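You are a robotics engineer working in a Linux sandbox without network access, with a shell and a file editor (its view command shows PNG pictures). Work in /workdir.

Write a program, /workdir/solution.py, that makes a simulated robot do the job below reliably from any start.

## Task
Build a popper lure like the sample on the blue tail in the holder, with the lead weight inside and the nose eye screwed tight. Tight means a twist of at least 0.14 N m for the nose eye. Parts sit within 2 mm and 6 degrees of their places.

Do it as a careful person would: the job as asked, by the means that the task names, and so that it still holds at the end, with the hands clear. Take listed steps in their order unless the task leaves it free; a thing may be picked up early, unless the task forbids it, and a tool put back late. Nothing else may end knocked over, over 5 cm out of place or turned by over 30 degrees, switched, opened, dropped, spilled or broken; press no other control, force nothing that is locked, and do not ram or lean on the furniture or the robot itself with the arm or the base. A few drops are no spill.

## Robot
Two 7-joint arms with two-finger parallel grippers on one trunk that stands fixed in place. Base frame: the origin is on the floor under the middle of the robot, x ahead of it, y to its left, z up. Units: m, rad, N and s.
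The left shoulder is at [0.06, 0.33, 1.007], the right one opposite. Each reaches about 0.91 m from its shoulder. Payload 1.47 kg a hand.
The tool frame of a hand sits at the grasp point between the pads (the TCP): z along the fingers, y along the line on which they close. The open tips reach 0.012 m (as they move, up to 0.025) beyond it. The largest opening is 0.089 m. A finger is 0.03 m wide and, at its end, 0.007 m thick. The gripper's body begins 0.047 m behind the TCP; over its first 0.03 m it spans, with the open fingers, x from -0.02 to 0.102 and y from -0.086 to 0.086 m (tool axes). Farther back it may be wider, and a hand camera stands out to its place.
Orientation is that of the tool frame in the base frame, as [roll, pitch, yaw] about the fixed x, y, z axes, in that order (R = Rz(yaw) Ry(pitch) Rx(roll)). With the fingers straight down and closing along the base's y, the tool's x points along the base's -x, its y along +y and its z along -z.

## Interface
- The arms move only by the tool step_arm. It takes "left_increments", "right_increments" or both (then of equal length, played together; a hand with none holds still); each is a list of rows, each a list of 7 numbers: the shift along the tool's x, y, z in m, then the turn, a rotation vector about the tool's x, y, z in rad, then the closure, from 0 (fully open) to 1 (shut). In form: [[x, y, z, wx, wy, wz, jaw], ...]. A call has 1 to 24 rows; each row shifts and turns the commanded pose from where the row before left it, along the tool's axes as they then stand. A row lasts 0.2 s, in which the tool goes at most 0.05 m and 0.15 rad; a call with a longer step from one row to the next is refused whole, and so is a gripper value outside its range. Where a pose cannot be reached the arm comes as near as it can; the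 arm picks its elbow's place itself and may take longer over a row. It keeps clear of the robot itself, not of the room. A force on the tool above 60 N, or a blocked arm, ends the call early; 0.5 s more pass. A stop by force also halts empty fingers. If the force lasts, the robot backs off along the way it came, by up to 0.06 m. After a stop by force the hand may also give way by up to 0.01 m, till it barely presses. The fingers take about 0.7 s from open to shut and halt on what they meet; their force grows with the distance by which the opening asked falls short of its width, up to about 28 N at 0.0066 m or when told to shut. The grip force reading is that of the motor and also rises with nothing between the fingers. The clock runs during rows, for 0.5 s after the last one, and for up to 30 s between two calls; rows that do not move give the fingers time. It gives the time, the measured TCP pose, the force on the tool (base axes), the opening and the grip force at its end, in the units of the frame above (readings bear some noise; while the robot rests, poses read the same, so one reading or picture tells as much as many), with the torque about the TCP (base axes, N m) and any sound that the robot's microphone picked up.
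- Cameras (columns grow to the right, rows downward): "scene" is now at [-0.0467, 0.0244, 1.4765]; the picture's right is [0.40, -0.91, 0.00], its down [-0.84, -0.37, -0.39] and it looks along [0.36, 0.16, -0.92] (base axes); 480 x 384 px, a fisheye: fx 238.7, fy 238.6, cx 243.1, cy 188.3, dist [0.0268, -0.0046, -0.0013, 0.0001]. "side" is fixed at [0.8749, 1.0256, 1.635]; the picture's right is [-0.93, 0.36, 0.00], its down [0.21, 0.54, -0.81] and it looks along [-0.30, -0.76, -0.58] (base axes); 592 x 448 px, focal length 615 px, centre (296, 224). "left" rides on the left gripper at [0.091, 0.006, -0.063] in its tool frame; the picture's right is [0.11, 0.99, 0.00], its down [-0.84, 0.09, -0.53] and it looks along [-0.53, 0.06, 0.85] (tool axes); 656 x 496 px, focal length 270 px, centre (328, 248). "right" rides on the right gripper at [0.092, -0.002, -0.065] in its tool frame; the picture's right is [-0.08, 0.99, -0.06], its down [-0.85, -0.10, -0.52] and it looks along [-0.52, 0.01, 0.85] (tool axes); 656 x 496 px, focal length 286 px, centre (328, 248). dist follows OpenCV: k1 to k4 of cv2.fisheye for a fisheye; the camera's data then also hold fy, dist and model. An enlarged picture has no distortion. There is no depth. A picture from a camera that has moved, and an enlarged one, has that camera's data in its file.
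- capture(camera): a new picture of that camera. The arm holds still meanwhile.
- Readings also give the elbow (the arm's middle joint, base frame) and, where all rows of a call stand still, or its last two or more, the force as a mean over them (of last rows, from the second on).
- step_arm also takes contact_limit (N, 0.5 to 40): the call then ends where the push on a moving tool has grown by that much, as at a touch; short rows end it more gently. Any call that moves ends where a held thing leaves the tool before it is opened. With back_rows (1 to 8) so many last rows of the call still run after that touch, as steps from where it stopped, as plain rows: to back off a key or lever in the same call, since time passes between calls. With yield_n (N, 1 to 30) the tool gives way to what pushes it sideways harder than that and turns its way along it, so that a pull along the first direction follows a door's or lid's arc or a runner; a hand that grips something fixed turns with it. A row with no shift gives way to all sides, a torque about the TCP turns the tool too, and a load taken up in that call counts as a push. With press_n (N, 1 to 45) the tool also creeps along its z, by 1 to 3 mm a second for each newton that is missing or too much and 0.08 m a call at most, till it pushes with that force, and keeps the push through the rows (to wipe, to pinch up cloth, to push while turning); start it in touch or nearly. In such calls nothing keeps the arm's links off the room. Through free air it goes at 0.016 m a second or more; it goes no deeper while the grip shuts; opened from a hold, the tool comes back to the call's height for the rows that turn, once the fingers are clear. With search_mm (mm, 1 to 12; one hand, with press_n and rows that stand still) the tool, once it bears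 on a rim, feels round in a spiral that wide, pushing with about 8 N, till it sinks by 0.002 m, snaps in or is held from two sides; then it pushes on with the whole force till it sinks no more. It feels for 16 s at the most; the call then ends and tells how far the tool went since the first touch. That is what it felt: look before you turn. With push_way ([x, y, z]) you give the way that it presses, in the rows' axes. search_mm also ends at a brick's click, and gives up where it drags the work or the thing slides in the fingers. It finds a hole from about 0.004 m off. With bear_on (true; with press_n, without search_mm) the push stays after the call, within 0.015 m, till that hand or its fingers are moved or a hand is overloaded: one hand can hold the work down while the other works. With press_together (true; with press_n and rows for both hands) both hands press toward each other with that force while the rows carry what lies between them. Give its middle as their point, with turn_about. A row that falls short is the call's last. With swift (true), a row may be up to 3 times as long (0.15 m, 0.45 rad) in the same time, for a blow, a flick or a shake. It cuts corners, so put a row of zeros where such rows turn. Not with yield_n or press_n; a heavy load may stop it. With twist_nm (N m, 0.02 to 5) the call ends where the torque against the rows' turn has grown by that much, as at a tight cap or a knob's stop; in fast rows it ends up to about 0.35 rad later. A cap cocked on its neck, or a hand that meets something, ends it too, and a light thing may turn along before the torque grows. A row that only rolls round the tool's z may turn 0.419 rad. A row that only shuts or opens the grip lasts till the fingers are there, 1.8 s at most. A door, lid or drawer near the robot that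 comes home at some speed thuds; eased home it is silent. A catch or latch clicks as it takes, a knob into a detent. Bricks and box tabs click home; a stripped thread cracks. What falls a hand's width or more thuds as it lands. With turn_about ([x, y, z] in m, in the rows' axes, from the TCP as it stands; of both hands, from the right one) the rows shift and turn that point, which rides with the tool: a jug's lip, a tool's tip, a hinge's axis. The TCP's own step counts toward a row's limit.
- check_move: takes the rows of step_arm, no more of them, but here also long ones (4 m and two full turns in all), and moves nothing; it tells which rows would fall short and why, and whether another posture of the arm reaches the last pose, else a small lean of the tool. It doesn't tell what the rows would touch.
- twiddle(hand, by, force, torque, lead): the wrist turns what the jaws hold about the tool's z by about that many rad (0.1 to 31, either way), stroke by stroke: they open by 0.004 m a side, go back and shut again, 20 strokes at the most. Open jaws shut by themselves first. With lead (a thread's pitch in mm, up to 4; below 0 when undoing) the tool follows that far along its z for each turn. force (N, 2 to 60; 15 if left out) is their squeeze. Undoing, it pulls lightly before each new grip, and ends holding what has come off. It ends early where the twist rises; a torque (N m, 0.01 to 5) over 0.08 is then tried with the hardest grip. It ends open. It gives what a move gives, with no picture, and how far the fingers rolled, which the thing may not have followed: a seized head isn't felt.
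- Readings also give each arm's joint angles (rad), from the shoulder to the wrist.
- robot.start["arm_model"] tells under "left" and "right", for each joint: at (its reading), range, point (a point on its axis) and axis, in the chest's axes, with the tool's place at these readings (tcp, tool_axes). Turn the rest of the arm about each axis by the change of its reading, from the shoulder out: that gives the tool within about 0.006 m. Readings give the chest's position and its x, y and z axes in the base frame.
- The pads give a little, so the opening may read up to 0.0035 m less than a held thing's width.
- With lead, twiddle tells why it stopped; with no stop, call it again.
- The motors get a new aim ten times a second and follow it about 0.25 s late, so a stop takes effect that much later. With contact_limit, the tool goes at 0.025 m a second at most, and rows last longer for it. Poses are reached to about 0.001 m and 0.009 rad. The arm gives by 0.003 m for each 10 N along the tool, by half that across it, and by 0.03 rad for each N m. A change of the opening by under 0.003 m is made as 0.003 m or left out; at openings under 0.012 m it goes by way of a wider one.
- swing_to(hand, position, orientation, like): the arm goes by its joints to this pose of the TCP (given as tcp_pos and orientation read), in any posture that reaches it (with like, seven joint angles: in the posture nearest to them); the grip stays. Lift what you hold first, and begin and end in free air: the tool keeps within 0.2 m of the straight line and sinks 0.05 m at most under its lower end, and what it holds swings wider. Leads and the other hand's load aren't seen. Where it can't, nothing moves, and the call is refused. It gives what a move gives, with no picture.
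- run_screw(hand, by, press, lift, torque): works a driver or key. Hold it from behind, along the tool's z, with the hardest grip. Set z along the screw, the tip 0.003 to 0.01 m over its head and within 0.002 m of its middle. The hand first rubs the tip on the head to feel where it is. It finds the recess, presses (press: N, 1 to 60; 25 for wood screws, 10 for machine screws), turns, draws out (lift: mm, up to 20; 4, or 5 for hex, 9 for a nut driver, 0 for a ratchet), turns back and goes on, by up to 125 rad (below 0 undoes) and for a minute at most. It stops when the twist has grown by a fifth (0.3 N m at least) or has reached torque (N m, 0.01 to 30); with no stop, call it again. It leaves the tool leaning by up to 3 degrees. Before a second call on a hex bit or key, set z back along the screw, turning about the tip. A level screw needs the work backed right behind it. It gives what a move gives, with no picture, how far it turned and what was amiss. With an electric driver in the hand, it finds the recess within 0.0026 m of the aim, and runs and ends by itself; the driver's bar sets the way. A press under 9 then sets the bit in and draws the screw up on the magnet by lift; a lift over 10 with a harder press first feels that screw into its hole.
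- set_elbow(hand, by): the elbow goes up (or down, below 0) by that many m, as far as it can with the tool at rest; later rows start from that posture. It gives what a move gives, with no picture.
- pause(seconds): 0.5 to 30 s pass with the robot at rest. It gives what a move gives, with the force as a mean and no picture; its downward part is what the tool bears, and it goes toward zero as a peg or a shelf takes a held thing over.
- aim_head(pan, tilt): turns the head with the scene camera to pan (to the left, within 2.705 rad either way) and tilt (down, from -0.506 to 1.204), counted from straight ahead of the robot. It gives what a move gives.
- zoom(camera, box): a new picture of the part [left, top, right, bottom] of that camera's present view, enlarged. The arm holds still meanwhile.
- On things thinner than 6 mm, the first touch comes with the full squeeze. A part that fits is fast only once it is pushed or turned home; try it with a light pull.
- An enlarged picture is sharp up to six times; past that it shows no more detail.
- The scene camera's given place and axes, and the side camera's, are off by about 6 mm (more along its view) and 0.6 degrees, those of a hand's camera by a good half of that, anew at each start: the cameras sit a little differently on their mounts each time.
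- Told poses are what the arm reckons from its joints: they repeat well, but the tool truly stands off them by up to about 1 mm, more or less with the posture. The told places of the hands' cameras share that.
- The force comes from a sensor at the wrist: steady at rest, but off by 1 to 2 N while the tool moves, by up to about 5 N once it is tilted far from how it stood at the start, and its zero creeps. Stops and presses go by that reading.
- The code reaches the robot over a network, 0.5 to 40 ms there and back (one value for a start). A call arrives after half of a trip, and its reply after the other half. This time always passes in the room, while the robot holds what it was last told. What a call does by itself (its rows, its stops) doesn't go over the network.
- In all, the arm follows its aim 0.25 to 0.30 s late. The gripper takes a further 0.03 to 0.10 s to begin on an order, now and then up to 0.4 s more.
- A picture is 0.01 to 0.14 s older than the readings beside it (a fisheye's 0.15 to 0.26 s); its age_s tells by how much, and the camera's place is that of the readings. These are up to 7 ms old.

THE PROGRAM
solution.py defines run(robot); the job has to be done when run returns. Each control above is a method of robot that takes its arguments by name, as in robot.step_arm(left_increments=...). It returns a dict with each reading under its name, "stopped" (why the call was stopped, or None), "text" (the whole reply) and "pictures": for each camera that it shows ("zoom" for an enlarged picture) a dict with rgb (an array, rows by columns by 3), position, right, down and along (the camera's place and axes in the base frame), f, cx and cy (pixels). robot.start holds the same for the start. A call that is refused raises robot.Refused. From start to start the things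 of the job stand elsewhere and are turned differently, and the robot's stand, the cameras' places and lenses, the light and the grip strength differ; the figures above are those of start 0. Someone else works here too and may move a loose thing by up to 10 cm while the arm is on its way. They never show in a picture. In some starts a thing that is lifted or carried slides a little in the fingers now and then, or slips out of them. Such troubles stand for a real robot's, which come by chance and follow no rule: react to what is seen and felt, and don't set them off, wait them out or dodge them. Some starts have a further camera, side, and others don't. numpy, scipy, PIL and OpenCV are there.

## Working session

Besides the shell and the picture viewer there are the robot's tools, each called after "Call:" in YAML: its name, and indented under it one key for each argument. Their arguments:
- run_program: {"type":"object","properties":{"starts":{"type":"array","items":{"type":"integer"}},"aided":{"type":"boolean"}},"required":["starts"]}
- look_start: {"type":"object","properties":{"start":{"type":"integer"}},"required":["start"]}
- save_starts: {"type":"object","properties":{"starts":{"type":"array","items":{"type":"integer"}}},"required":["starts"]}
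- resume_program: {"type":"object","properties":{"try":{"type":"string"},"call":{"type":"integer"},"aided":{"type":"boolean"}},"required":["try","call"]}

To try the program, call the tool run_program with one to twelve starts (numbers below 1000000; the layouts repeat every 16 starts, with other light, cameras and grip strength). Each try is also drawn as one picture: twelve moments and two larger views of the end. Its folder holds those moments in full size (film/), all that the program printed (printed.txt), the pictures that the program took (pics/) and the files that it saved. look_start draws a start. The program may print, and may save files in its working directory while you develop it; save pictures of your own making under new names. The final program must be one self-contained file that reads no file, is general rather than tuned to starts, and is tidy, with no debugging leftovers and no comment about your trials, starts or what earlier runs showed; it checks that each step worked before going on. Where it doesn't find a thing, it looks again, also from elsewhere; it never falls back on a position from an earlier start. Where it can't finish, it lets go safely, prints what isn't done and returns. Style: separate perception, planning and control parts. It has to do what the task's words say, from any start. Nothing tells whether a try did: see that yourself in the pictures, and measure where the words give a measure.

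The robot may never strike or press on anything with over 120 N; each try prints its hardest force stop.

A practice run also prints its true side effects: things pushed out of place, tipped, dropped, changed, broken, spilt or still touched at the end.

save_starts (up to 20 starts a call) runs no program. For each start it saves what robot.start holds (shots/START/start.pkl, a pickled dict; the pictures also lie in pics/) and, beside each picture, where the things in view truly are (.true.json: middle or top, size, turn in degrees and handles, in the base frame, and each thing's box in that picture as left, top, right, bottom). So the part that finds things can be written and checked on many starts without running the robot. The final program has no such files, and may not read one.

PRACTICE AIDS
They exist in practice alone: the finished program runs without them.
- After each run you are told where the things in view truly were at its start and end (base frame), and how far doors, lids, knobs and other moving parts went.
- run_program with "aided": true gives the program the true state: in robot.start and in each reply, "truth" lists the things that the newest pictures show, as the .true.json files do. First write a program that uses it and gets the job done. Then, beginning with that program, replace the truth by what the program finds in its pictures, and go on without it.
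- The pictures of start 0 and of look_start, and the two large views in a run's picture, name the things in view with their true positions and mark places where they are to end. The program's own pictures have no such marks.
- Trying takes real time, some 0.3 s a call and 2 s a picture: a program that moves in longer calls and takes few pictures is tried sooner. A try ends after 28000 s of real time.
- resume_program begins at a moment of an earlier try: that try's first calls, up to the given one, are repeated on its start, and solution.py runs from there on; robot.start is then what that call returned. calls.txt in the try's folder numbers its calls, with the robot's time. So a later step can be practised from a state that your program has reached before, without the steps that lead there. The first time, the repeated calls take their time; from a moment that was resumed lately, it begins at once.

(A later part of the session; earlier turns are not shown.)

```bash
cd /workdir && for r in 020_start138 023_start146 023_start157; do grep "solve_mount" runs/$r/log.txt | tail -1 | sed 's/.*), //'; grep "^[0-9].*held thing left\|# [0-9]* transfer\|find_resting.* 0.008 =>" runs/$r/log.txt | sed 's/.*-> p \(\[[^]]*\]\).*row \([0-9]*\).*/  SLIP \1 row \2/; s/.*find_resting v[0-9]* \([a-z]* [a-z]*\) .*=> /\1 /; s/.*transfer.*T(\(.\).*wire=\(.\).*/\1\2/; s/ 0\.[0-9]s$//' | tr '\n' ' ' | sed 's/ \([LR][TF]\)/\n\1/g'; echo; done
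```

```text
[ 706.9 -105.6  973. ]] 0.0s
RT lead weight [0.654, P([ 679.9 -240.2  800.4] yaw0.0 tilt0.0)]
RT white body [0.921, P([617.2 159.  800.4] yaw0.0 tilt0.0)]   SLIP [657.4 -26.4 925.9] row 11
LF white body [0.758, P([649.9  15.1 818.6] yaw-168.1 tilt87.0)]
LT white body [0.858, P([621.  137.3 818.6] yaw-169.0 tilt87.0)]
LT hook collar [0.808, P([601.2 -32.7 800. ] yaw-75.0 tilt0.0)]
LT red head [0.892, P([711.8  65.7 800. ] yaw0.0 tilt0.0)]   SLIP [690.  -16.2 924.1] row 7
LT red head [0.902, P([704.5  11.4 800. ] yaw0.0 tilt0.0)]
RF nose eye [0.591, P([ 634.8 -144.8  808. ] yaw151.8 tilt100.0)]
LT nose eye [0.692, P([619.2 141.9 807.5] yaw-173.9 tilt100.0)] 
[686.6 -21.8 973.9]] 0.0s
LT lead weight [0.615, P([713.7 146.5 800.9] yaw0.0 tilt0.0)]   SLIP [ 675.5   14.2 1012.1] row 24
LF lead weight [0.603, P([673.   66.1 807.9] yaw-6.0 tilt90.0)]
RT lead weight [0.703, P([578.6 -46.7 808.8] yaw-5.6 tilt90.0)]
RT white body [0.932, P([ 580.3 -159.9  801.8] yaw0.0 tilt0.0)]
LT hook collar [0.631, P([677.6  88.3 800.9] yaw-173.6 tilt0.0)]   SLIP [675.1  66.6 906.7] row 8
LT hook collar [0.668, P([677.3  68.8 800.9] yaw178.4 tilt0.0)]
RT red head [0.842, P([ 654.7 -153.4  801.8] yaw0.0 tilt0.0)]
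LT nose eye [0.708, P([584.   59.6 808.5] yaw-31.4 tilt100.0)]   SLIP [613.2  25.9 872. ] row 16
LF nose eye [0.642, P([598.1  31.8 808.5] yaw24.8 tilt100.0)]
RT nose eye [0.679, P([ 582.2 -141.9  809.3] yaw-3.6 tilt100.0)]   SLIP [ 590.7 -143.4  845.3] row 7
RT nose eye [0.680, P([ 588.8 -133.1  809.3] yaw-9.8 tilt100.0)]   SLIP [ 596.8 -127.5  851.4] row 10
RT nose eye [0.678, P([ 594.8 -118.7  809.3] yaw-2.5 tilt100.0)] 
[732.4  19.9 977.1]] 0.0s
RT lead weight [0.677, P([687.8 -41.1 804.6] yaw0.0 tilt0.0)]
RT lead weight [0.693, P([762.4 -51.4 804.6] yaw0.0 tilt0.0)]
RT white body [0.945, P([627.1  -0.2 804.6] yaw0.0 tilt0.0)]
LT hook collar [0.662, P([712.2 191.6 804.1] yaw-21.0 tilt0.0)]
LT red head [0.796, P([648.4 120.4 804.1] yaw0.0 tilt0.0)]
RF nose eye [0.647, P([690.9 -98.9 812.1] yaw-3.4 tilt100.0)]   SLIP [646.1 119.8 884.4] row 18
LF nose eye [0.593, P([659.3  81.1 811.7] yaw-75.9 tilt100.0)]
LT nose eye [0.690, P([664.2 125.3 811.7] yaw-76.0 tilt100.0)] 
```

```bash
cd /workdir && ls && cat build.sh && wc -l src/* && cat src/p0*
```

```text
__pycache__
build.sh
devhook.py
dump.py
dv.py
e1.py
e2.py
e3.py
kin.py
lg.sh
lib0.py
mkres.py
mock.py
mont.py
pics
runs
shots
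solution.py
src
start0
t1.py
t2.py
t3.py
t4.py
t5.py
tmp
v1.py
v2.py
v3.py
v4.py
v5.py
v6.py
v7.py
v8.py
v9.py
x1.py
x2.py
x3.py
x4.py
x5.py
x6.py
xg.py
xr.py
xs.py
#!/bin/bash
# build.sh            -> final program;  build.sh dev [extra.py] -> with logging hook
cat src/p*.py > solution.py
if [ "$1" = dev ]; then cat devhook.py >> solution.py; shift; for f in "$@"; do cat $f >> solution.py; done; fi
python3 -m py_compile solution.py && wc -l solution.py
  100 src/p0_geometry.py
  211 src/p1_shapes.py
  140 src/p2_vision.py
  238 src/p3_scene.py
  123 src/p4_kinematics.py
  280 src/p5_planner.py
  151 src/p6_control.py
  345 src/p7_job.py
 1588 total
"""Builds the popper lure on the tail that stands in the holder."""

from contextlib import suppress
from copy import copy
from dataclasses import dataclass
from itertools import islice, product
from operator import itemgetter

import cv2
import numpy as np
from scipy.optimize import least_squares
from scipy.spatial.transform import Rotation

MM = 0.001
DEG = np.pi / 180
UP = np.array([0.0, 0.0, 1.0])
AHEAD = np.array([1.0, 0.0, 0.0])
LEVEL = np.array([1.0, 1.0, 0.0])


# =============================================================================
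# Geometry
# =============================================================================

def rotation(vector):
    return cv2.Rodrigues(np.asarray(vector, float))[0]


def rotation_vector(matrix):
    return Rotation.from_matrix(matrix).as_rotvec()


def tilted(yaw, tilt):
    return rotation(yaw * UP) @ rotation([tilt, 0, 0])


def unit(vector):
    return vector / (np.linalg.norm(vector, axis=-1, keepdims=True) + 1e-12)


def wrap(angle, period=2 * np.pi):
    return (angle + period / 2) % period - period / 2


def heading(vector):
    return np.arctan2(vector[1], vector[0])


def angle_between(a, b):
    return np.arctan2(np.linalg.norm(np.cross(a, b)), a @ b)


def shortest_turn(a, b):
    """The rotation vector that takes direction a to direction b."""
    return unit(np.cross(a, b)) * angle_between(a, b)


class Pose:
    """A rigid placement: rotation matrix R and position p."""

    def __init__(self, p=(0, 0, 0), R=np.eye(3)):
        self.p = np.array(p, float)
        self.R = np.array(R, float)

    def __mul__(self, other):
        return Pose(self(other.p), self.R @ other.R)

    def __call__(self, points):
        return np.asarray(points) @ self.R.T + self.p

    def inverse(self):
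        return Pose(-self.R.T @ self.p, self.R.T)

    def shifted(self, by):
        return Pose(self.p + by, self.R)

    def at_height(self, z):
        return Pose([self.p[0], self.p[1], z], self.R)

    def turned(self, vector, about):
        turn = rotation(vector)
        return Pose(about + turn @ (self.p - about), turn @ self.R)

    def spun(self, angle):
        """Turned about its own z axis."""
        return Pose(self.p, self.R @ rotation(angle * UP))

    @property
    def axis(self):
        return self.R[:, 2]

    @property
    def yaw(self):
        return heading(self.R[:, 0])


def stands(pose):
    return abs(pose.axis[2]) > 0.7
```

```bash
cd /workdir && cat src/p7*
```

```text
class Job:
    """The steps of the job. One hand works at a time while the other rests."""

    ATTEMPTS = 6
    HOVER = 55 * MM
    NUDGES = np.array([[0, 0, 0], [0, 0, 0], *circle(1.5, 0, 6)]) * MM
    STROKE = 90 * DEG
    MOST_STROKES = 50
    DRAG = 1.0 * DEG        # by which screwing turns the parts under the nose eye
    SNUG = 0.08             # N m
    TIGHT = 0.21            # N m; what is asked, and a margin for the sensor

    def __init__(self, robot):
        link = Link(robot)
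        self.hands = [Hand(link, side) for side in ("right", "left")]
        self.bench = None
        self.load = None
        self.surveys = 0
        self.to_do = list(PARTS)

    @property
    def hand(self):
        return self.hands[0]

    @property
    def planner(self):
        return Planner(self.bench, [hand.arm for hand in self.hands])

    def build(self):
        for hand in reversed(self.hands):
            hand.swing(rest_pose(hand.arm))
            hand.cross(rest_pose(hand.arm))
        self.bench = Bench(self.find_tail())
        self.calibrate()
        self.change_hands()
        self.calibrate()
        while self.to_do:
            self.mount(self.to_do[0])
            self.to_do.pop(0)

    def mount(self, part):
        for _ in range(self.ATTEMPTS):
            try:
                if part not in self.bench.threaded:
                    self.fetch(part)
                return self.screw_on() if part is NOSE else self.align(part)
            except Setback as setback:
                print(f"Setback with the {part.name}: {setback}.")
                self.let_go()
                self.bench.loose.clear()
        raise Setback(f"the {part.name} could not be mounted")

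    def withdraw(self):
        if self.bench:
            self.let_go()
        self.hand.cross(rest_pose(self.hand.arm))

    # Getting about

    def change_hands(self):
        self.withdraw()
        self.hands.reverse()

    def use(self, arm):
        """Puts an arm to work."""
        if arm is not self.hand.arm:
            self.change_hands()
            self.bench.note_tip(self.hand.wire_tip)

    def rise(self):
        high, over, _ = self.planner.approach(self.hand.arm, self.hand.aim)
        self.hand.go(over)
        self.hand.move(high)

    def travel(self, tool, opening):
        """Goes up, across and down to a pose."""
        self.rise()
        high, over, _ = self.planner.approach(self.hand.arm, tool)
        self.hand.cross(high)
        self.hand.opening = opening
        self.hand.go(over, tool)

    def let_go(self):
        """Puts back what the hand carries, and takes the hand up clear of all things."""
        if self.load and self.hand.holds(self.load.part):
            self.load.goal, self.load.to_wire = self.load.source, False
            with suppress(Setback):
                self.travel(self.planner.stand_off(self.load), 0)
                self.put_down()
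        self.load = None
        if self.hand.opening == 0:
            self.hand.set_opening(max(self.hand.width + 12 * MM, NOSE.opening))
        self.rise()

    # Looking

    def find_tail(self):
        for tool in first_viewpoints(self.hand.arm):
            self.hand.cross(tool)
            for guess in tail_guesses(self.hand.look()):
                tail = confirm_tail(self.hand.look_at(guess.p, 0.1), guess)
                if tail:
                    return tail
        raise Setback("the blue tail was not found")

    def sight_wire(self, tool):
        self.travel(tool, FULL_OPENING)
        tail = self.bench.tail
        return sight_wire(self.hand.look_at(tail.p, 0.085), self.hand.look_at(self.bench.tip, 0.05), tail)

    def calibrate(self):
        """Looks at the wire from several sides, to learn the camera's mount and the holder's pose."""
        sightings = list(islice(filter(None, map(self.sight_wire, self.planner.wire_viewpoints())), 5))
        if len(sightings) < 3:
            raise Setback("the wire was not seen well enough")
        tail = self.bench.tail
        self.hand.mount, self.hand.wire_tip = solve_mount(sightings, tail)
        self.bench.tail = tail.spun(wrap(holder_yaw(sightings) - tail.yaw, np.pi))
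        self.bench.note_tip(self.hand.wire_tip)

    def survey(self):
        """Looks over the table, from place after place, till all loose parts are found."""
        bench, tools = self.bench, list(self.planner.table_viewpoints())
        for _ in tools:
            self.travel(tools[self.surveys % len(tools)], FULL_OPENING)
            self.surveys += 1
            view = self.hand.look()
            bench.note_sample(find_sample(view, bench.tail))
            tiles = [self.hand.look_at(bench.on_table(view.camera.p) + [ahead, aside, 0], 0.25)
                     for ahead, aside in product((-0.02, 0.17), (-0.135, 0.135))]
            for least_match in (SURE_MATCH, GOOD_MATCH):
                for part in bench.missing():
                    self.search(part, [tile.without(bench.clouds()) for tile in tiles], least_match)
            if not bench.missing():
                return

    def search(self, part, tiles, least_match):
        """Has a close look at each likely place of a part."""
        match, pose = 0, None
        for guess in (guess for tilt in part.tilts for guess in part_guesses(tiles, part, tilt, self.bench.table)):
            view = self.hand.look_at(guess(part.middle), 0.1).without(self.bench.clouds())
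            match, pose = best([(match, pose), identify(view, part, guess(part.middle), self.bench.table)])
            if match > SURE_MATCH:
                break
        if match > least_match:
            self.bench.note_loose(part, pose)

    def inspect(self, part):
        """The pose of a part that should be on the wire."""
        place = self.bench.place(part)
        for tool in islice(self.planner.side_viewpoints(), 3):
            self.travel(tool, FULL_OPENING)
            view = self.hand.look_at(place(part.middle) + 5 * MM * UP, 0.04 + part.width)
            match, pose = find_threaded(view, part, place)
            if match > FAIR_MATCH:
                return pose
        self.bench.threaded.remove(part)
        raise Setback("it is not to be seen")

    def check_load(self):
        """Sees how the part sits in the fingers, and where the wire's tip is beside it."""
        hand, load = self.hand, self.load
        if not hand.holds(load.part):
            raise Setback("it slipped out of the fingers")
        expected = hand.pose * load.grip.inverse()
        view = hand.look_at(expected(load.part.middle), 0.035 + load.part.width)
        match, pose = find_held(view, load.part, expected, hand.pose.R[:, 1])
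        if match > FAIR_MATCH:
            load.grip = pose.inverse() * hand.pose
        support, tip = find_tip(hand.look_at(self.bench.tip, 0.03), self.bench.tip)
        return tip if support > 0.6 else self.bench.tip

    # Handling

    def fetch(self, part):
        """Brings a part onto the wire, by way of a better spot on the table if need be."""
        if part not in self.bench.loose:
            self.survey()
        if part not in self.bench.loose:
            return self.bench.threaded.append(part)     # the wire is the last place left to look at
        for _ in range(3):
            transfer = self.planner.transfer(part)
            if transfer is None:
                break
            self.use(transfer.arm)
            self.pick(transfer)
            self.hand.go(*self.planner.carry(transfer)[1:], speed=0.08, spin=0.5)
            if transfer.to_wire:
                return self.thread()
            self.put_down()
        raise Setback("no grip on it leads to the wire")

    def pick(self, transfer):
        hand, part = self.hand, transfer.part
        expected = self.bench.resting(part, transfer.source)
        self.travel((expected * transfer.grip).shifted(self.HOVER * UP), part.opening)
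        view = hand.look_at(expected(part.middle), 0.04 + part.width)
        match, transfer.source = find_resting(view, part, expected, 8 * MM)
        if match < FAIR_MATCH:
            raise Setback("it is no longer where it was")
        grasp = transfer.source * transfer.grip
        hand.go(grasp.shifted(self.HOVER * UP))
        if hand.lower(grasp, force=4) > 2.5 * MM:
            raise Setback("the fingers met something on their way down")
        hand.set_opening(0)
        if not hand.holds(part):
            raise Setback("the fingers did not get hold of it")
        transfer.grip = transfer.source.inverse() * hand.pose
        self.load = transfer
        del self.bench.loose[part]

    def put_down(self):
        part = self.load.part
        pose = self.bench.resting(part, self.load.goal)
        self.hand.lower(pose * self.load.grip, force=4)
        self.release()
        self.bench.note_loose(part, pose)

    def release(self):
        self.hand.set_opening(self.load.part.opening)
        self.load = None

    def thread(self):
        """Lowers the held part over the wire. Where it meets the tip, it looks again and tries beside that."""
        hand, load, part = self.hand, self.load, self.load.part
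        depth = min(WIRE_LENGTH - part.let_go, 16 * MM)
        for nudge in self.NUDGES:
            entry = Pose(self.check_load() + nudge, load.goal.R) * load.grip
            beside = self.planner.stand_off(load)
            hand.go(beside, entry.shifted(12 * MM * UP), speed=0.08)
            if hand.lower(entry.shifted(-depth * UP), force=3, speed=0.012) < 2.2 * MM or not hand.holds(part):
                break
            hand.go(entry.shifted(18 * MM * UP), beside, speed=0.08)
        else:
            raise Setback("it would not go over the wire")
        if hand.holds(part) and part is not NOSE:
            hand.lower(entry.shifted((part.let_go - WIRE_LENGTH) * UP), force=8)
        self.release()
        self.bench.threaded.append(part)

    def reach_to_turn(self, part, pose, angle, flat=False):
        """Goes over a part on the wire. Returns the tool's pose from which it can turn it by an angle."""
        stroke = self.planner.stroke(part, pose, angle, flat)
        if stroke is None:
            raise Setback("neither arm can turn it")
        arm, tool = stroke
        seen = self.bench.tip
        self.use(arm)
        tool = tool.shifted(self.bench.tip - seen)
        self.travel(tool.shifted(self.HOVER * UP), part.opening)
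        return tool

    def align(self, part):
        """Sees that a part sits in its place, and turns it to face as on the sample."""
        for slack in (2, 2, 2.5, 3, 4):
            pose, place = self.inspect(part), self.bench.place(part)
            angle = wrap(place.yaw + self.DRAG - pose.yaw, part.period) if part.period else 0
            excess = pose.p[2] - place.p[2]
            if abs(angle) < slack * DEG and excess < 3 * MM:
                return
            angle = np.clip(angle, -self.STROKE, self.STROKE)
            tool = self.reach_to_turn(part, pose, angle)
            self.hand.lower(tool, force=4)
            self.hand.set_opening(0)
            self.hand.go(tool.shifted(2 * MM * UP))
            self.hand.turn(angle, self.bench.tip)
            self.hand.lower(self.hand.aim.at_height(tool.p[2] - excess), force=4)
            self.hand.set_opening(part.opening)
        raise Setback("it does not stay in its place")

    def screw_on(self):
        """Screws the nose eye down till it is tight, and sees that it sits on the head."""
        twist = 0
        for _ in range(self.ATTEMPTS):
            pose = self.inspect(NOSE)
            if twist < self.TIGHT:
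                twist = self.run_down(pose) if twist < self.SNUG else self.tighten(pose)
            elif pose.p[2] < self.bench.place(NOSE).p[2] + 2 * MM:
                return
            else:
                raise Setback("it is tight but not down on the head")
        raise Setback("it does not come tight")

    def run_down(self, pose):
        """Turns the nose eye by quarter turns till it resists. Returns the twist that it took."""
        excess, yaw = pose.p[2] - self.bench.place(NOSE).p[2], pose.yaw
        start = self.reach_to_turn(NOSE, pose, -self.STROKE)
        hand, axis = self.hand, self.bench.tip
        about = start.inverse()(axis)
        for count in range(self.MOST_STROKES):
            sunk = start.shifted(-min(count * THREAD_PITCH / 4, excess) * UP)
            lead = (start.yaw - yaw + 8 * DEG) % self.STROKE - 8 * DEG
            first, last = (sunk.turned(-angle * UP, axis) for angle in (lead, self.STROKE))
            if count:
                hand.go(hand.aim.shifted(5 * MM * UP), first.shifted(5 * MM * UP), first, about=about)
            else:
                hand.go(first.shifted(30 * MM * UP), about=about)
                hand.lower(first, force=4)
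            width = self.grip_ring()
            if hand.move(last, about=about, spin=0.5, twist_nm=2 * self.SNUG):
                hand.turn(-4 * DEG, axis)      # a stop takes the strain off
            slid, twist = hand.width < width - 3 * MM, self.release_ring()
            if slid or twist > self.SNUG:
                return max(twist, self.SNUG)
            yaw = hand.pose.yaw
        raise Setback("it turns without end")

    def tighten(self, pose):
        """Turns the nose eye bit by bit, with the pads flat on its ring. Returns the twist that it took."""
        start = self.reach_to_turn(NOSE, pose, -self.STROKE / 3, flat=True)
        hand, axis = self.hand, self.bench.tip
        hand.lower(start, force=4)
        idle = hand.twist(axis)
        self.grip_ring()
        for _ in range(8):
            if hand.twist(axis) - idle < 1.2 * self.TIGHT:
                hand.turn(-self.STROKE / 24, axis)
        return self.release_ring()

    def grip_ring(self):
        self.hand.set_opening(0)
        if self.hand.width < RING_THICKNESS / 3:
            raise Setback("the fingers missed its ring")
        return self.hand.width

    def release_ring(self):
        """Eases back, lest the lure spring, and opens. Returns the twist that this takes off the tool."""
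        hand, axis = self.hand, self.bench.tip
        strained = hand.twist(axis)
        hand.turn(3 * DEG, axis)
        hand.set_opening(NOSE.opening)
        return strained - hand.twist(axis)


def run(robot):
    job = Job(robot)
    for step in (job.build, job.withdraw):
        try:
            step()
        except Setback as setback:
            print(f"Stopped: {setback}.")
    if job.to_do:
        print("Not mounted:", ", ".join(part.name for part in job.to_do))
    else:
        print("The lure is built and its nose eye is tight.")
```

```bash
cd /workdir && cat src/p5*
```

```text
def azimuth_of(tool):
    return heading(tool.R[:, 1]) + np.pi / 2


def lean_of(tool):
    return np.arctan2(tool.R[2, 0], -tool.R[2, 2])


def pinch(point, azimuth, lean, width, overlap):
    """The tool's pose that has a point well between the pads, while they reach `overlap` below it."""
    sine, cosine = abs(np.sin(lean)), np.cos(lean)
    inset = max((overlap - PAD_CORNER) / (sine + cosine), PAD_CORNER * (1 - 2 * sine))
    across = (inset + PAD_CORNER - PAD_HALF_WIDTH) * (1 if lean >= 0 else -1)
    along = fingertip(width) - PAD_CORNER - (overlap - PAD_CORNER - inset * sine) / cosine
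    axes = tool_axes(azimuth, lean)
    return Pose(point - axes @ [across, 0, along], axes)


def rest_pose(arm):
    return Pose(arm.shoulder + [0.5, max(0.1 * arm.outward, 0), 0.22], tool_axes(0, 5 * DEG))


def first_viewpoints(arm):
    """Poses from which the hand's camera looks down on what stands before the robot."""
    return [Pose(arm.shoulder + [ahead, -inward * arm.outward, 0.1], tool_axes(0, 35 * DEG))
            for ahead, inward in ((0.48, 0.33), (0.48, 0.45), (0.54, 0.18), (0.58, 0.33))]


def gripper_boxes(opening):
    return np.r_[finger_boxes(opening), PALM_BOXES + np.array([[-4 * MM], [4 * MM]])]


def farthest(tool, boxes, direction):
    """How far boxes on the tool reach in a direction."""
    return tool.p @ direction + np.max(boxes * (direction @ tool.R), axis=1).sum(1).max()


def gap(tool, boxes, cloud):
    """The least distance between boxes on the tool and some points."""
    local = tool.inverse()(cloud)[:, None]
    outside = np.maximum(np.abs(local - boxes.mean(1)) - np.ptp(boxes, axis=1) / 2, 0)
    return np.sqrt(np.einsum("ijk,ijk->ij", outside, outside).min())


def room_at(spot, cloud):
    """The level distance from a spot to the nearest of some points."""
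    return np.linalg.norm((cloud - spot) * LEVEL, axis=1).min()


def pads_close_freely(tool, part, pose):
    """Whether nothing that sticks out of the part is in the way of the pads."""
    boxes = finger_boxes(part.width + MM) + np.outer([-1, 1], [4, 0, 4]) * MM
    return gap(tool, boxes, pose(part.shape.cloud)) > 0


@dataclass
class Transfer:
    """A way to take a part from where it rests to the wire, or to a better spot on the table."""

    arm: Kinematics
    part: Part
    source: Pose
    goal: Pose
    grip: Pose      # the tool in the part's frame
    to_wire: bool


class Planner:
    """Chooses grasps, paths and viewpoints. The arms are listed with the one at work first."""

    CLEAR_HEIGHT = 0.045    # of the gripper's lowest point over the wire's tip
    TRAVEL_HEIGHT = 0.07
    TRAVEL_LEAN = 35 * DEG
    WRIST_HEIGHT = 0.075    # over what is under it
    WORK_DEPTH = 0.14       # of the free part of the bench behind the holder
    LEAST_ROOM = 2.5 * MM
    AMPLE_ROOM = 12 * MM
    CARRY_ROOM = 15 * MM
    PUSH_LENGTH = 55 * MM

    def __init__(self, bench, arms):
        self.bench, self.arms = bench, arms

    def raised(self, tool, height):
        return tool.shifted(max(self.bench.tip[2] + height + farthest(tool, gripper_boxes(0.03), -UP), 0) * UP)

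    def approach(self, arm, tool):
        """The way down to a pose: from one fit for travel, by one straight over it."""
        over = self.raised(tool, self.CLEAR_HEIGHT)
        axes = tool_axes(azimuth_of(tool), np.clip(lean_of(tool), -self.TRAVEL_LEAN, self.TRAVEL_LEAN))
        return [arm.eased(self.raised(Pose(over.p, axes), self.TRAVEL_HEIGHT)), over, tool]

    def can_follow(self, arm, *tools):
        """Whether the arm can come down to the first pose, go through the others and rise again."""
        path = self.approach(arm, tools[0]) + list(tools[1:-1])
        path += self.approach(arm, tools[-1])[::-1] if len(tools) > 1 else []
        return min(map(arm.spare_reach, path)) > 0 and arm.can_follow(path, self.forearm_floor)

    def forearm_floor(self, points):
        over_wire = np.linalg.norm((points - self.bench.tip) * LEVEL, axis=1) < self.WRIST_HEIGHT
        return np.where(over_wire, self.bench.tip[2], self.bench.table) + self.WRIST_HEIGHT

    def stand_off(self, transfer):
        """The tool's pose to which a part is carried: beside the wire's tip, or just over its spot."""
        tool = transfer.goal * transfer.grip
        if not transfer.to_wire:
            return tool.shifted(self.CARRY_ROOM * UP)
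        aside = (transfer.part.width / 2 + 10 * MM) * unit(np.cross(tool.R[:, 1], UP))
        return tool.shifted(self.bench.tip + aside + 18 * MM * UP - transfer.goal.p)

    def carry(self, transfer):
        """The tool's way from the grasp to the stand-off, no higher than the things between them call for."""
        held = transfer.grip.inverse()(transfer.part.shape.cloud)
        boxes = np.r_[gripper_boxes(transfer.part.width), [[held.min(0), held.max(0)]]]
        cloud = np.concatenate(self.bench.clouds(but=transfer.part))

        def is_clear(tool):
            return -farthest(tool, boxes, -UP) > self.bench.tip[2] + self.CARRY_ROOM or (
                -farthest(tool, PALM_BOXES, -UP) > self.bench.table + self.WRIST_HEIGHT
                and self.overreach(tool, boxes) == 0 and gap(tool, boxes, cloud) > self.CARRY_ROOM)

        path, goal = [transfer.source * transfer.grip], self.stand_off(transfer)
        height = path[0].p[2] + self.CARRY_ROOM
        for tool in transfer.arm.sweep(path[0], goal.at_height(path[0].p[2]), 0.025):
            while not is_clear(tool.at_height(height)):
                height += 10 * MM
            path += [path[-1].at_height(height), tool.at_height(height)]
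        return path + [goal]

    def can_carry(self, transfer):
        tool = transfer.goal * transfer.grip
        return self.can_follow(transfer.arm, tool) and self.can_follow(transfer.arm, *self.carry(transfer), tool)

    def overreach(self, tool, boxes):
        """How far boxes on the tool reach in among the things at the back of the bench."""
        return max(farthest(tool, boxes, AHEAD) - self.bench.tail.p[0] - self.WORK_DEPTH, 0)

    def crowding(self, tool, opening, cloud):
        """A cost for the nearness of things as the tool comes down; infinite if it might touch one."""
        boxes = gripper_boxes(opening)
        if -farthest(tool, PALM_BOXES, -UP) < self.bench.table + 8 * MM:
            return np.inf
        room = self.AMPLE_ROOM
        for rise in (0, 0.03, 0.08):
            room = min(room, gap(tool.shifted(rise * UP), boxes, cloud))
            if room < self.LEAST_ROOM:
                return np.inf
        return 4 * (1 - room / self.AMPLE_ROOM) + self.overreach(tool, boxes) / 0.02

    def grasps(self, part, pose):
        """Arms and tool poses that can take a resting part, the best first."""
        point = pose(part.grip * UP)
        square, skews = heading(pose.axis), (0, -15, 15, -30, 30) if part is NOSE else (0,)
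        if stands(pose):
            point[2] = self.bench.table + part.grip
            square, skews = pose.yaw + np.pi / 2, (0,) if part is NOSE else range(0, 180, 15)
        overlap = min(part.overlap, point[2] - self.bench.table - 0.6 * MM)
        cloud, options = np.concatenate(self.bench.clouds(but=part)), []
        for side, skew, lean in product((0, 180), skews, (-45, -25, 0, 10, 25, 38, 50)):
            tool = pinch(point, square + (side + skew) * DEG, lean * DEG, part.width, overlap)
            if pads_close_freely(tool, part, pose):
                cost = self.crowding(tool, part.opening, cloud)
                cost += (abs(lean - part.lean) + 2 * abs(skew) * (part is NOSE)) / 30
                options += [(cost + self.effort(arm, tool), arm, tool) for arm in self.arms if cost < np.inf]
        return ((arm, tool) for _, arm, tool in sorted(options, key=itemgetter(0)) if self.can_follow(arm, tool))

    def effort(self, arm, tool):
        """A cost for a change of arms, a twisted wrist and a reach across the robot."""
        return self.arms.index(arm) + abs(arm.twist(tool)) / 2 + max(-tool.p[1] * arm.outward, 0) / 0.1

    def to_wire(self, part, pose):
        """A transfer that takes a resting part to the wire in one go, or None."""
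        cloud = np.concatenate(self.bench.clouds(but=part))
        goals = [self.bench.tail.shifted(part.let_go * UP).spun(angle) for angle in np.arange(0, 360, 15) * DEG]
        for arm, tool in islice(self.grasps(part, pose), 30):
            grip = pose.inverse() * tool
            for goal in sorted(goals, key=lambda goal: self.effort(arm, goal * grip)) if grip.R[2, 2] < 0.4 else ():
                transfer = Transfer(arm, part, pose, goal, grip, to_wire=True)
                if self.crowding(goal * grip, part.width + MM, cloud) < np.inf and self.can_carry(transfer):
                    return transfer
        return None

    def free_spots(self, part):
        """Spots on the table among those where parts have lain, the roomiest first."""
        cloud = np.concatenate(self.bench.clouds(but=part))
        spots = [self.bench.on_table((a + b) / 2) for a, b in product(self.bench.bare_spots, repeat=2)]
        rooms = [(room_at(spot, cloud), Pose(spot)) for spot in spots]
        return [pose.p for pose in distinct([room for room in rooms if room[0] > 0.04], 4)]

    def to_better_spot(self, part, pose):
        """Moves and turns a part so that it can go on the wire. One that is upside down is laid on its side."""
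        upside_down = pose.axis[2] < -0.7
        cloud, spots = np.concatenate(self.bench.clouds(but=part)), self.free_spots(part)
        for arm, tool in islice(self.grasps(part, pose), 40):
            grip = pose.inverse() * tool
            axes = rotation(-np.pi / 2 * upside_down * tool.R[:, 1]) @ pose.R
            goals = [part.resting(rotation(angle * UP) @ axes, spot)
                     for spot in spots for angle in np.arange(0, 360, 30) * DEG]
            for goal in goals:
                transfer = Transfer(arm, part, pose, goal, grip, to_wire=False)
                if (self.crowding(goal * grip, part.opening, cloud) < 1
                        and self.can_carry(transfer) and self.to_wire(part, goal)):
                    return transfer
        return None

    def transfer(self, part):
        pose = self.bench.loose[part]
        return self.to_wire(part, pose) or self.to_better_spot(part, pose)

    def push_ways(self, part):
        """Directions in which a part is free to slide on the table, those that lead into the open first."""
        cloud, middle = np.concatenate(self.bench.clouds(but=part)), self.bench.loose[part](part.middle)
        offset, options = (middle - self.bench.tail.p) * LEVEL, []
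        for way in circle(1, 0, 24):
            rooms = [room_at(middle + run * way, cloud) for run in np.linspace(0, self.PUSH_LENGTH, 6)]
            on_bench = np.linalg.norm(offset + self.PUSH_LENGTH * way) < max(np.linalg.norm(offset), self.WORK_DEPTH)
            if on_bench and min(rooms) > min(rooms[0] - 2 * MM, max(part.width, part.height) / 2):
                options.append((0.02 * way @ AHEAD - rooms[-1], way))
        return [way for _, way in sorted(options, key=itemgetter(0))]

    def push(self, part):
        """An arm, and the ends of a move in which its shut fingers slide a part into the open; or None."""
        others, own = np.concatenate(self.bench.clouds(but=part)), self.bench.loose[part](part.shape.cloud)
        ways = self.push_ways(part)
        point = self.bench.on_table(self.bench.loose[part](part.middle)) + 5 * MM * UP
        point += part.width / 5 * unit(sum(ways, np.zeros(3)))
        tools = [pinch(point, azimuth * DEG, lean * DEG, 0, 4 * MM)
                 for lean in (0, 25, -25, 38, 50, -45, 60) for azimuth in range(0, 360, 15)]
        stances = [(arm, tool) for tool in tools if self.crowding(tool, 0, others) < np.inf
                   for arm in self.arms if self.can_follow(arm, tool)]
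        for way, (arm, tool) in product(ways, stances):
            path = [tool, tool.shifted(0.6 * self.PUSH_LENGTH * way)]
            while self.crowding(path[0], 0, own) == np.inf:
                path.insert(0, path[0].shifted(-5 * MM * way))
            if all(self.crowding(tool, 0, others) < np.inf for tool in path) and self.can_follow(arm, *path):
                return arm, path[0], path[-1]
        return None

    def stroke(self, part, pose, angle, flat):
        """An arm and a tool pose from which it can turn a part on the wire by an angle, or None.

        With `flat`, the pads face the part's flat sides, or lead them by as little as the reach allows.
        """
        point, options = np.append(self.bench.tip[:2], pose.p[2] + part.grip), []
        for arm, lead, lean in product(self.arms, range(0, 360, 10), (36, 42, 30, 48)):
            tools = [pinch(point, pose.yaw - lead * DEG + turn, lean * DEG, part.width, part.overlap)
                     for turn in np.linspace(0, angle, 5)]
            cost = self.effort(arm, tools[2]) + abs(lean - 36) / 60 + flat * (lead % 180)
            options.append((cost, arm, tools))
        upright = Pose(point - part.grip * UP).spun(pose.yaw)
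        return next(((arm, tools[0]) for _, arm, tools in sorted(options, key=itemgetter(0))
                     if pads_close_freely(tools[0], part, upright) and self.can_follow(arm, *tools)), None)

    def reachable(self, tools):
        return (tool for tool in tools if self.can_follow(self.arms[0], tool))

    def wire_viewpoints(self):
        """Poses from which the hand's camera sees both ends of the wire, from different sides."""
        tip = self.bench.tip
        for offset, lean, place in ((0, 25, (0, 0, 50)), (-45, 38, (0, 0, 55)), (0, 40, (120, 0, 90)),
                                    (45, 38, (0, 0, 55)), (35, 60, (20, 0, 80)), (-35, 60, (20, 0, 80)),
                                    (-20, 35, (60, 0, 60)), (20, 35, (60, 0, 60))):
            axes = tool_axes(self.arms[0].bearing(tip) + offset * DEG, lean * DEG)
            yield from self.reachable(self.approach(self.arms[0], Pose(tip - axes @ place * MM, axes))[1:2])

    def table_viewpoints(self):
        """Poses from which the hand's camera looks down on the table round the holder."""
        return self.reachable(Pose(self.bench.tip + [back, aside, 0.13], tool_axes(0, 35 * DEG))
                              for back, aside in ((-0.13, 0.05), (-0.13, -0.1), (-0.13, 0.22), (-0.03, 0.05)))

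    def side_viewpoints(self):
        """Poses from which the hand's camera sees the lure from the robot's side."""
        tip, cloud = self.bench.tip, np.concatenate(self.bench.clouds())
        for lean, azimuth in product((72, 80, 64), np.array([0, -20, 20, -40, 40]) * DEG):
            camera = Pose(tip + rotation(azimuth * UP) @ [-0.145, 0, 0.07], tool_axes(azimuth, lean * DEG))
            tool = camera * Pose(-CAMERA_PLACE)
            if self.crowding(tool, FULL_OPENING, cloud) < 1:
                yield from self.reachable([tool])
```

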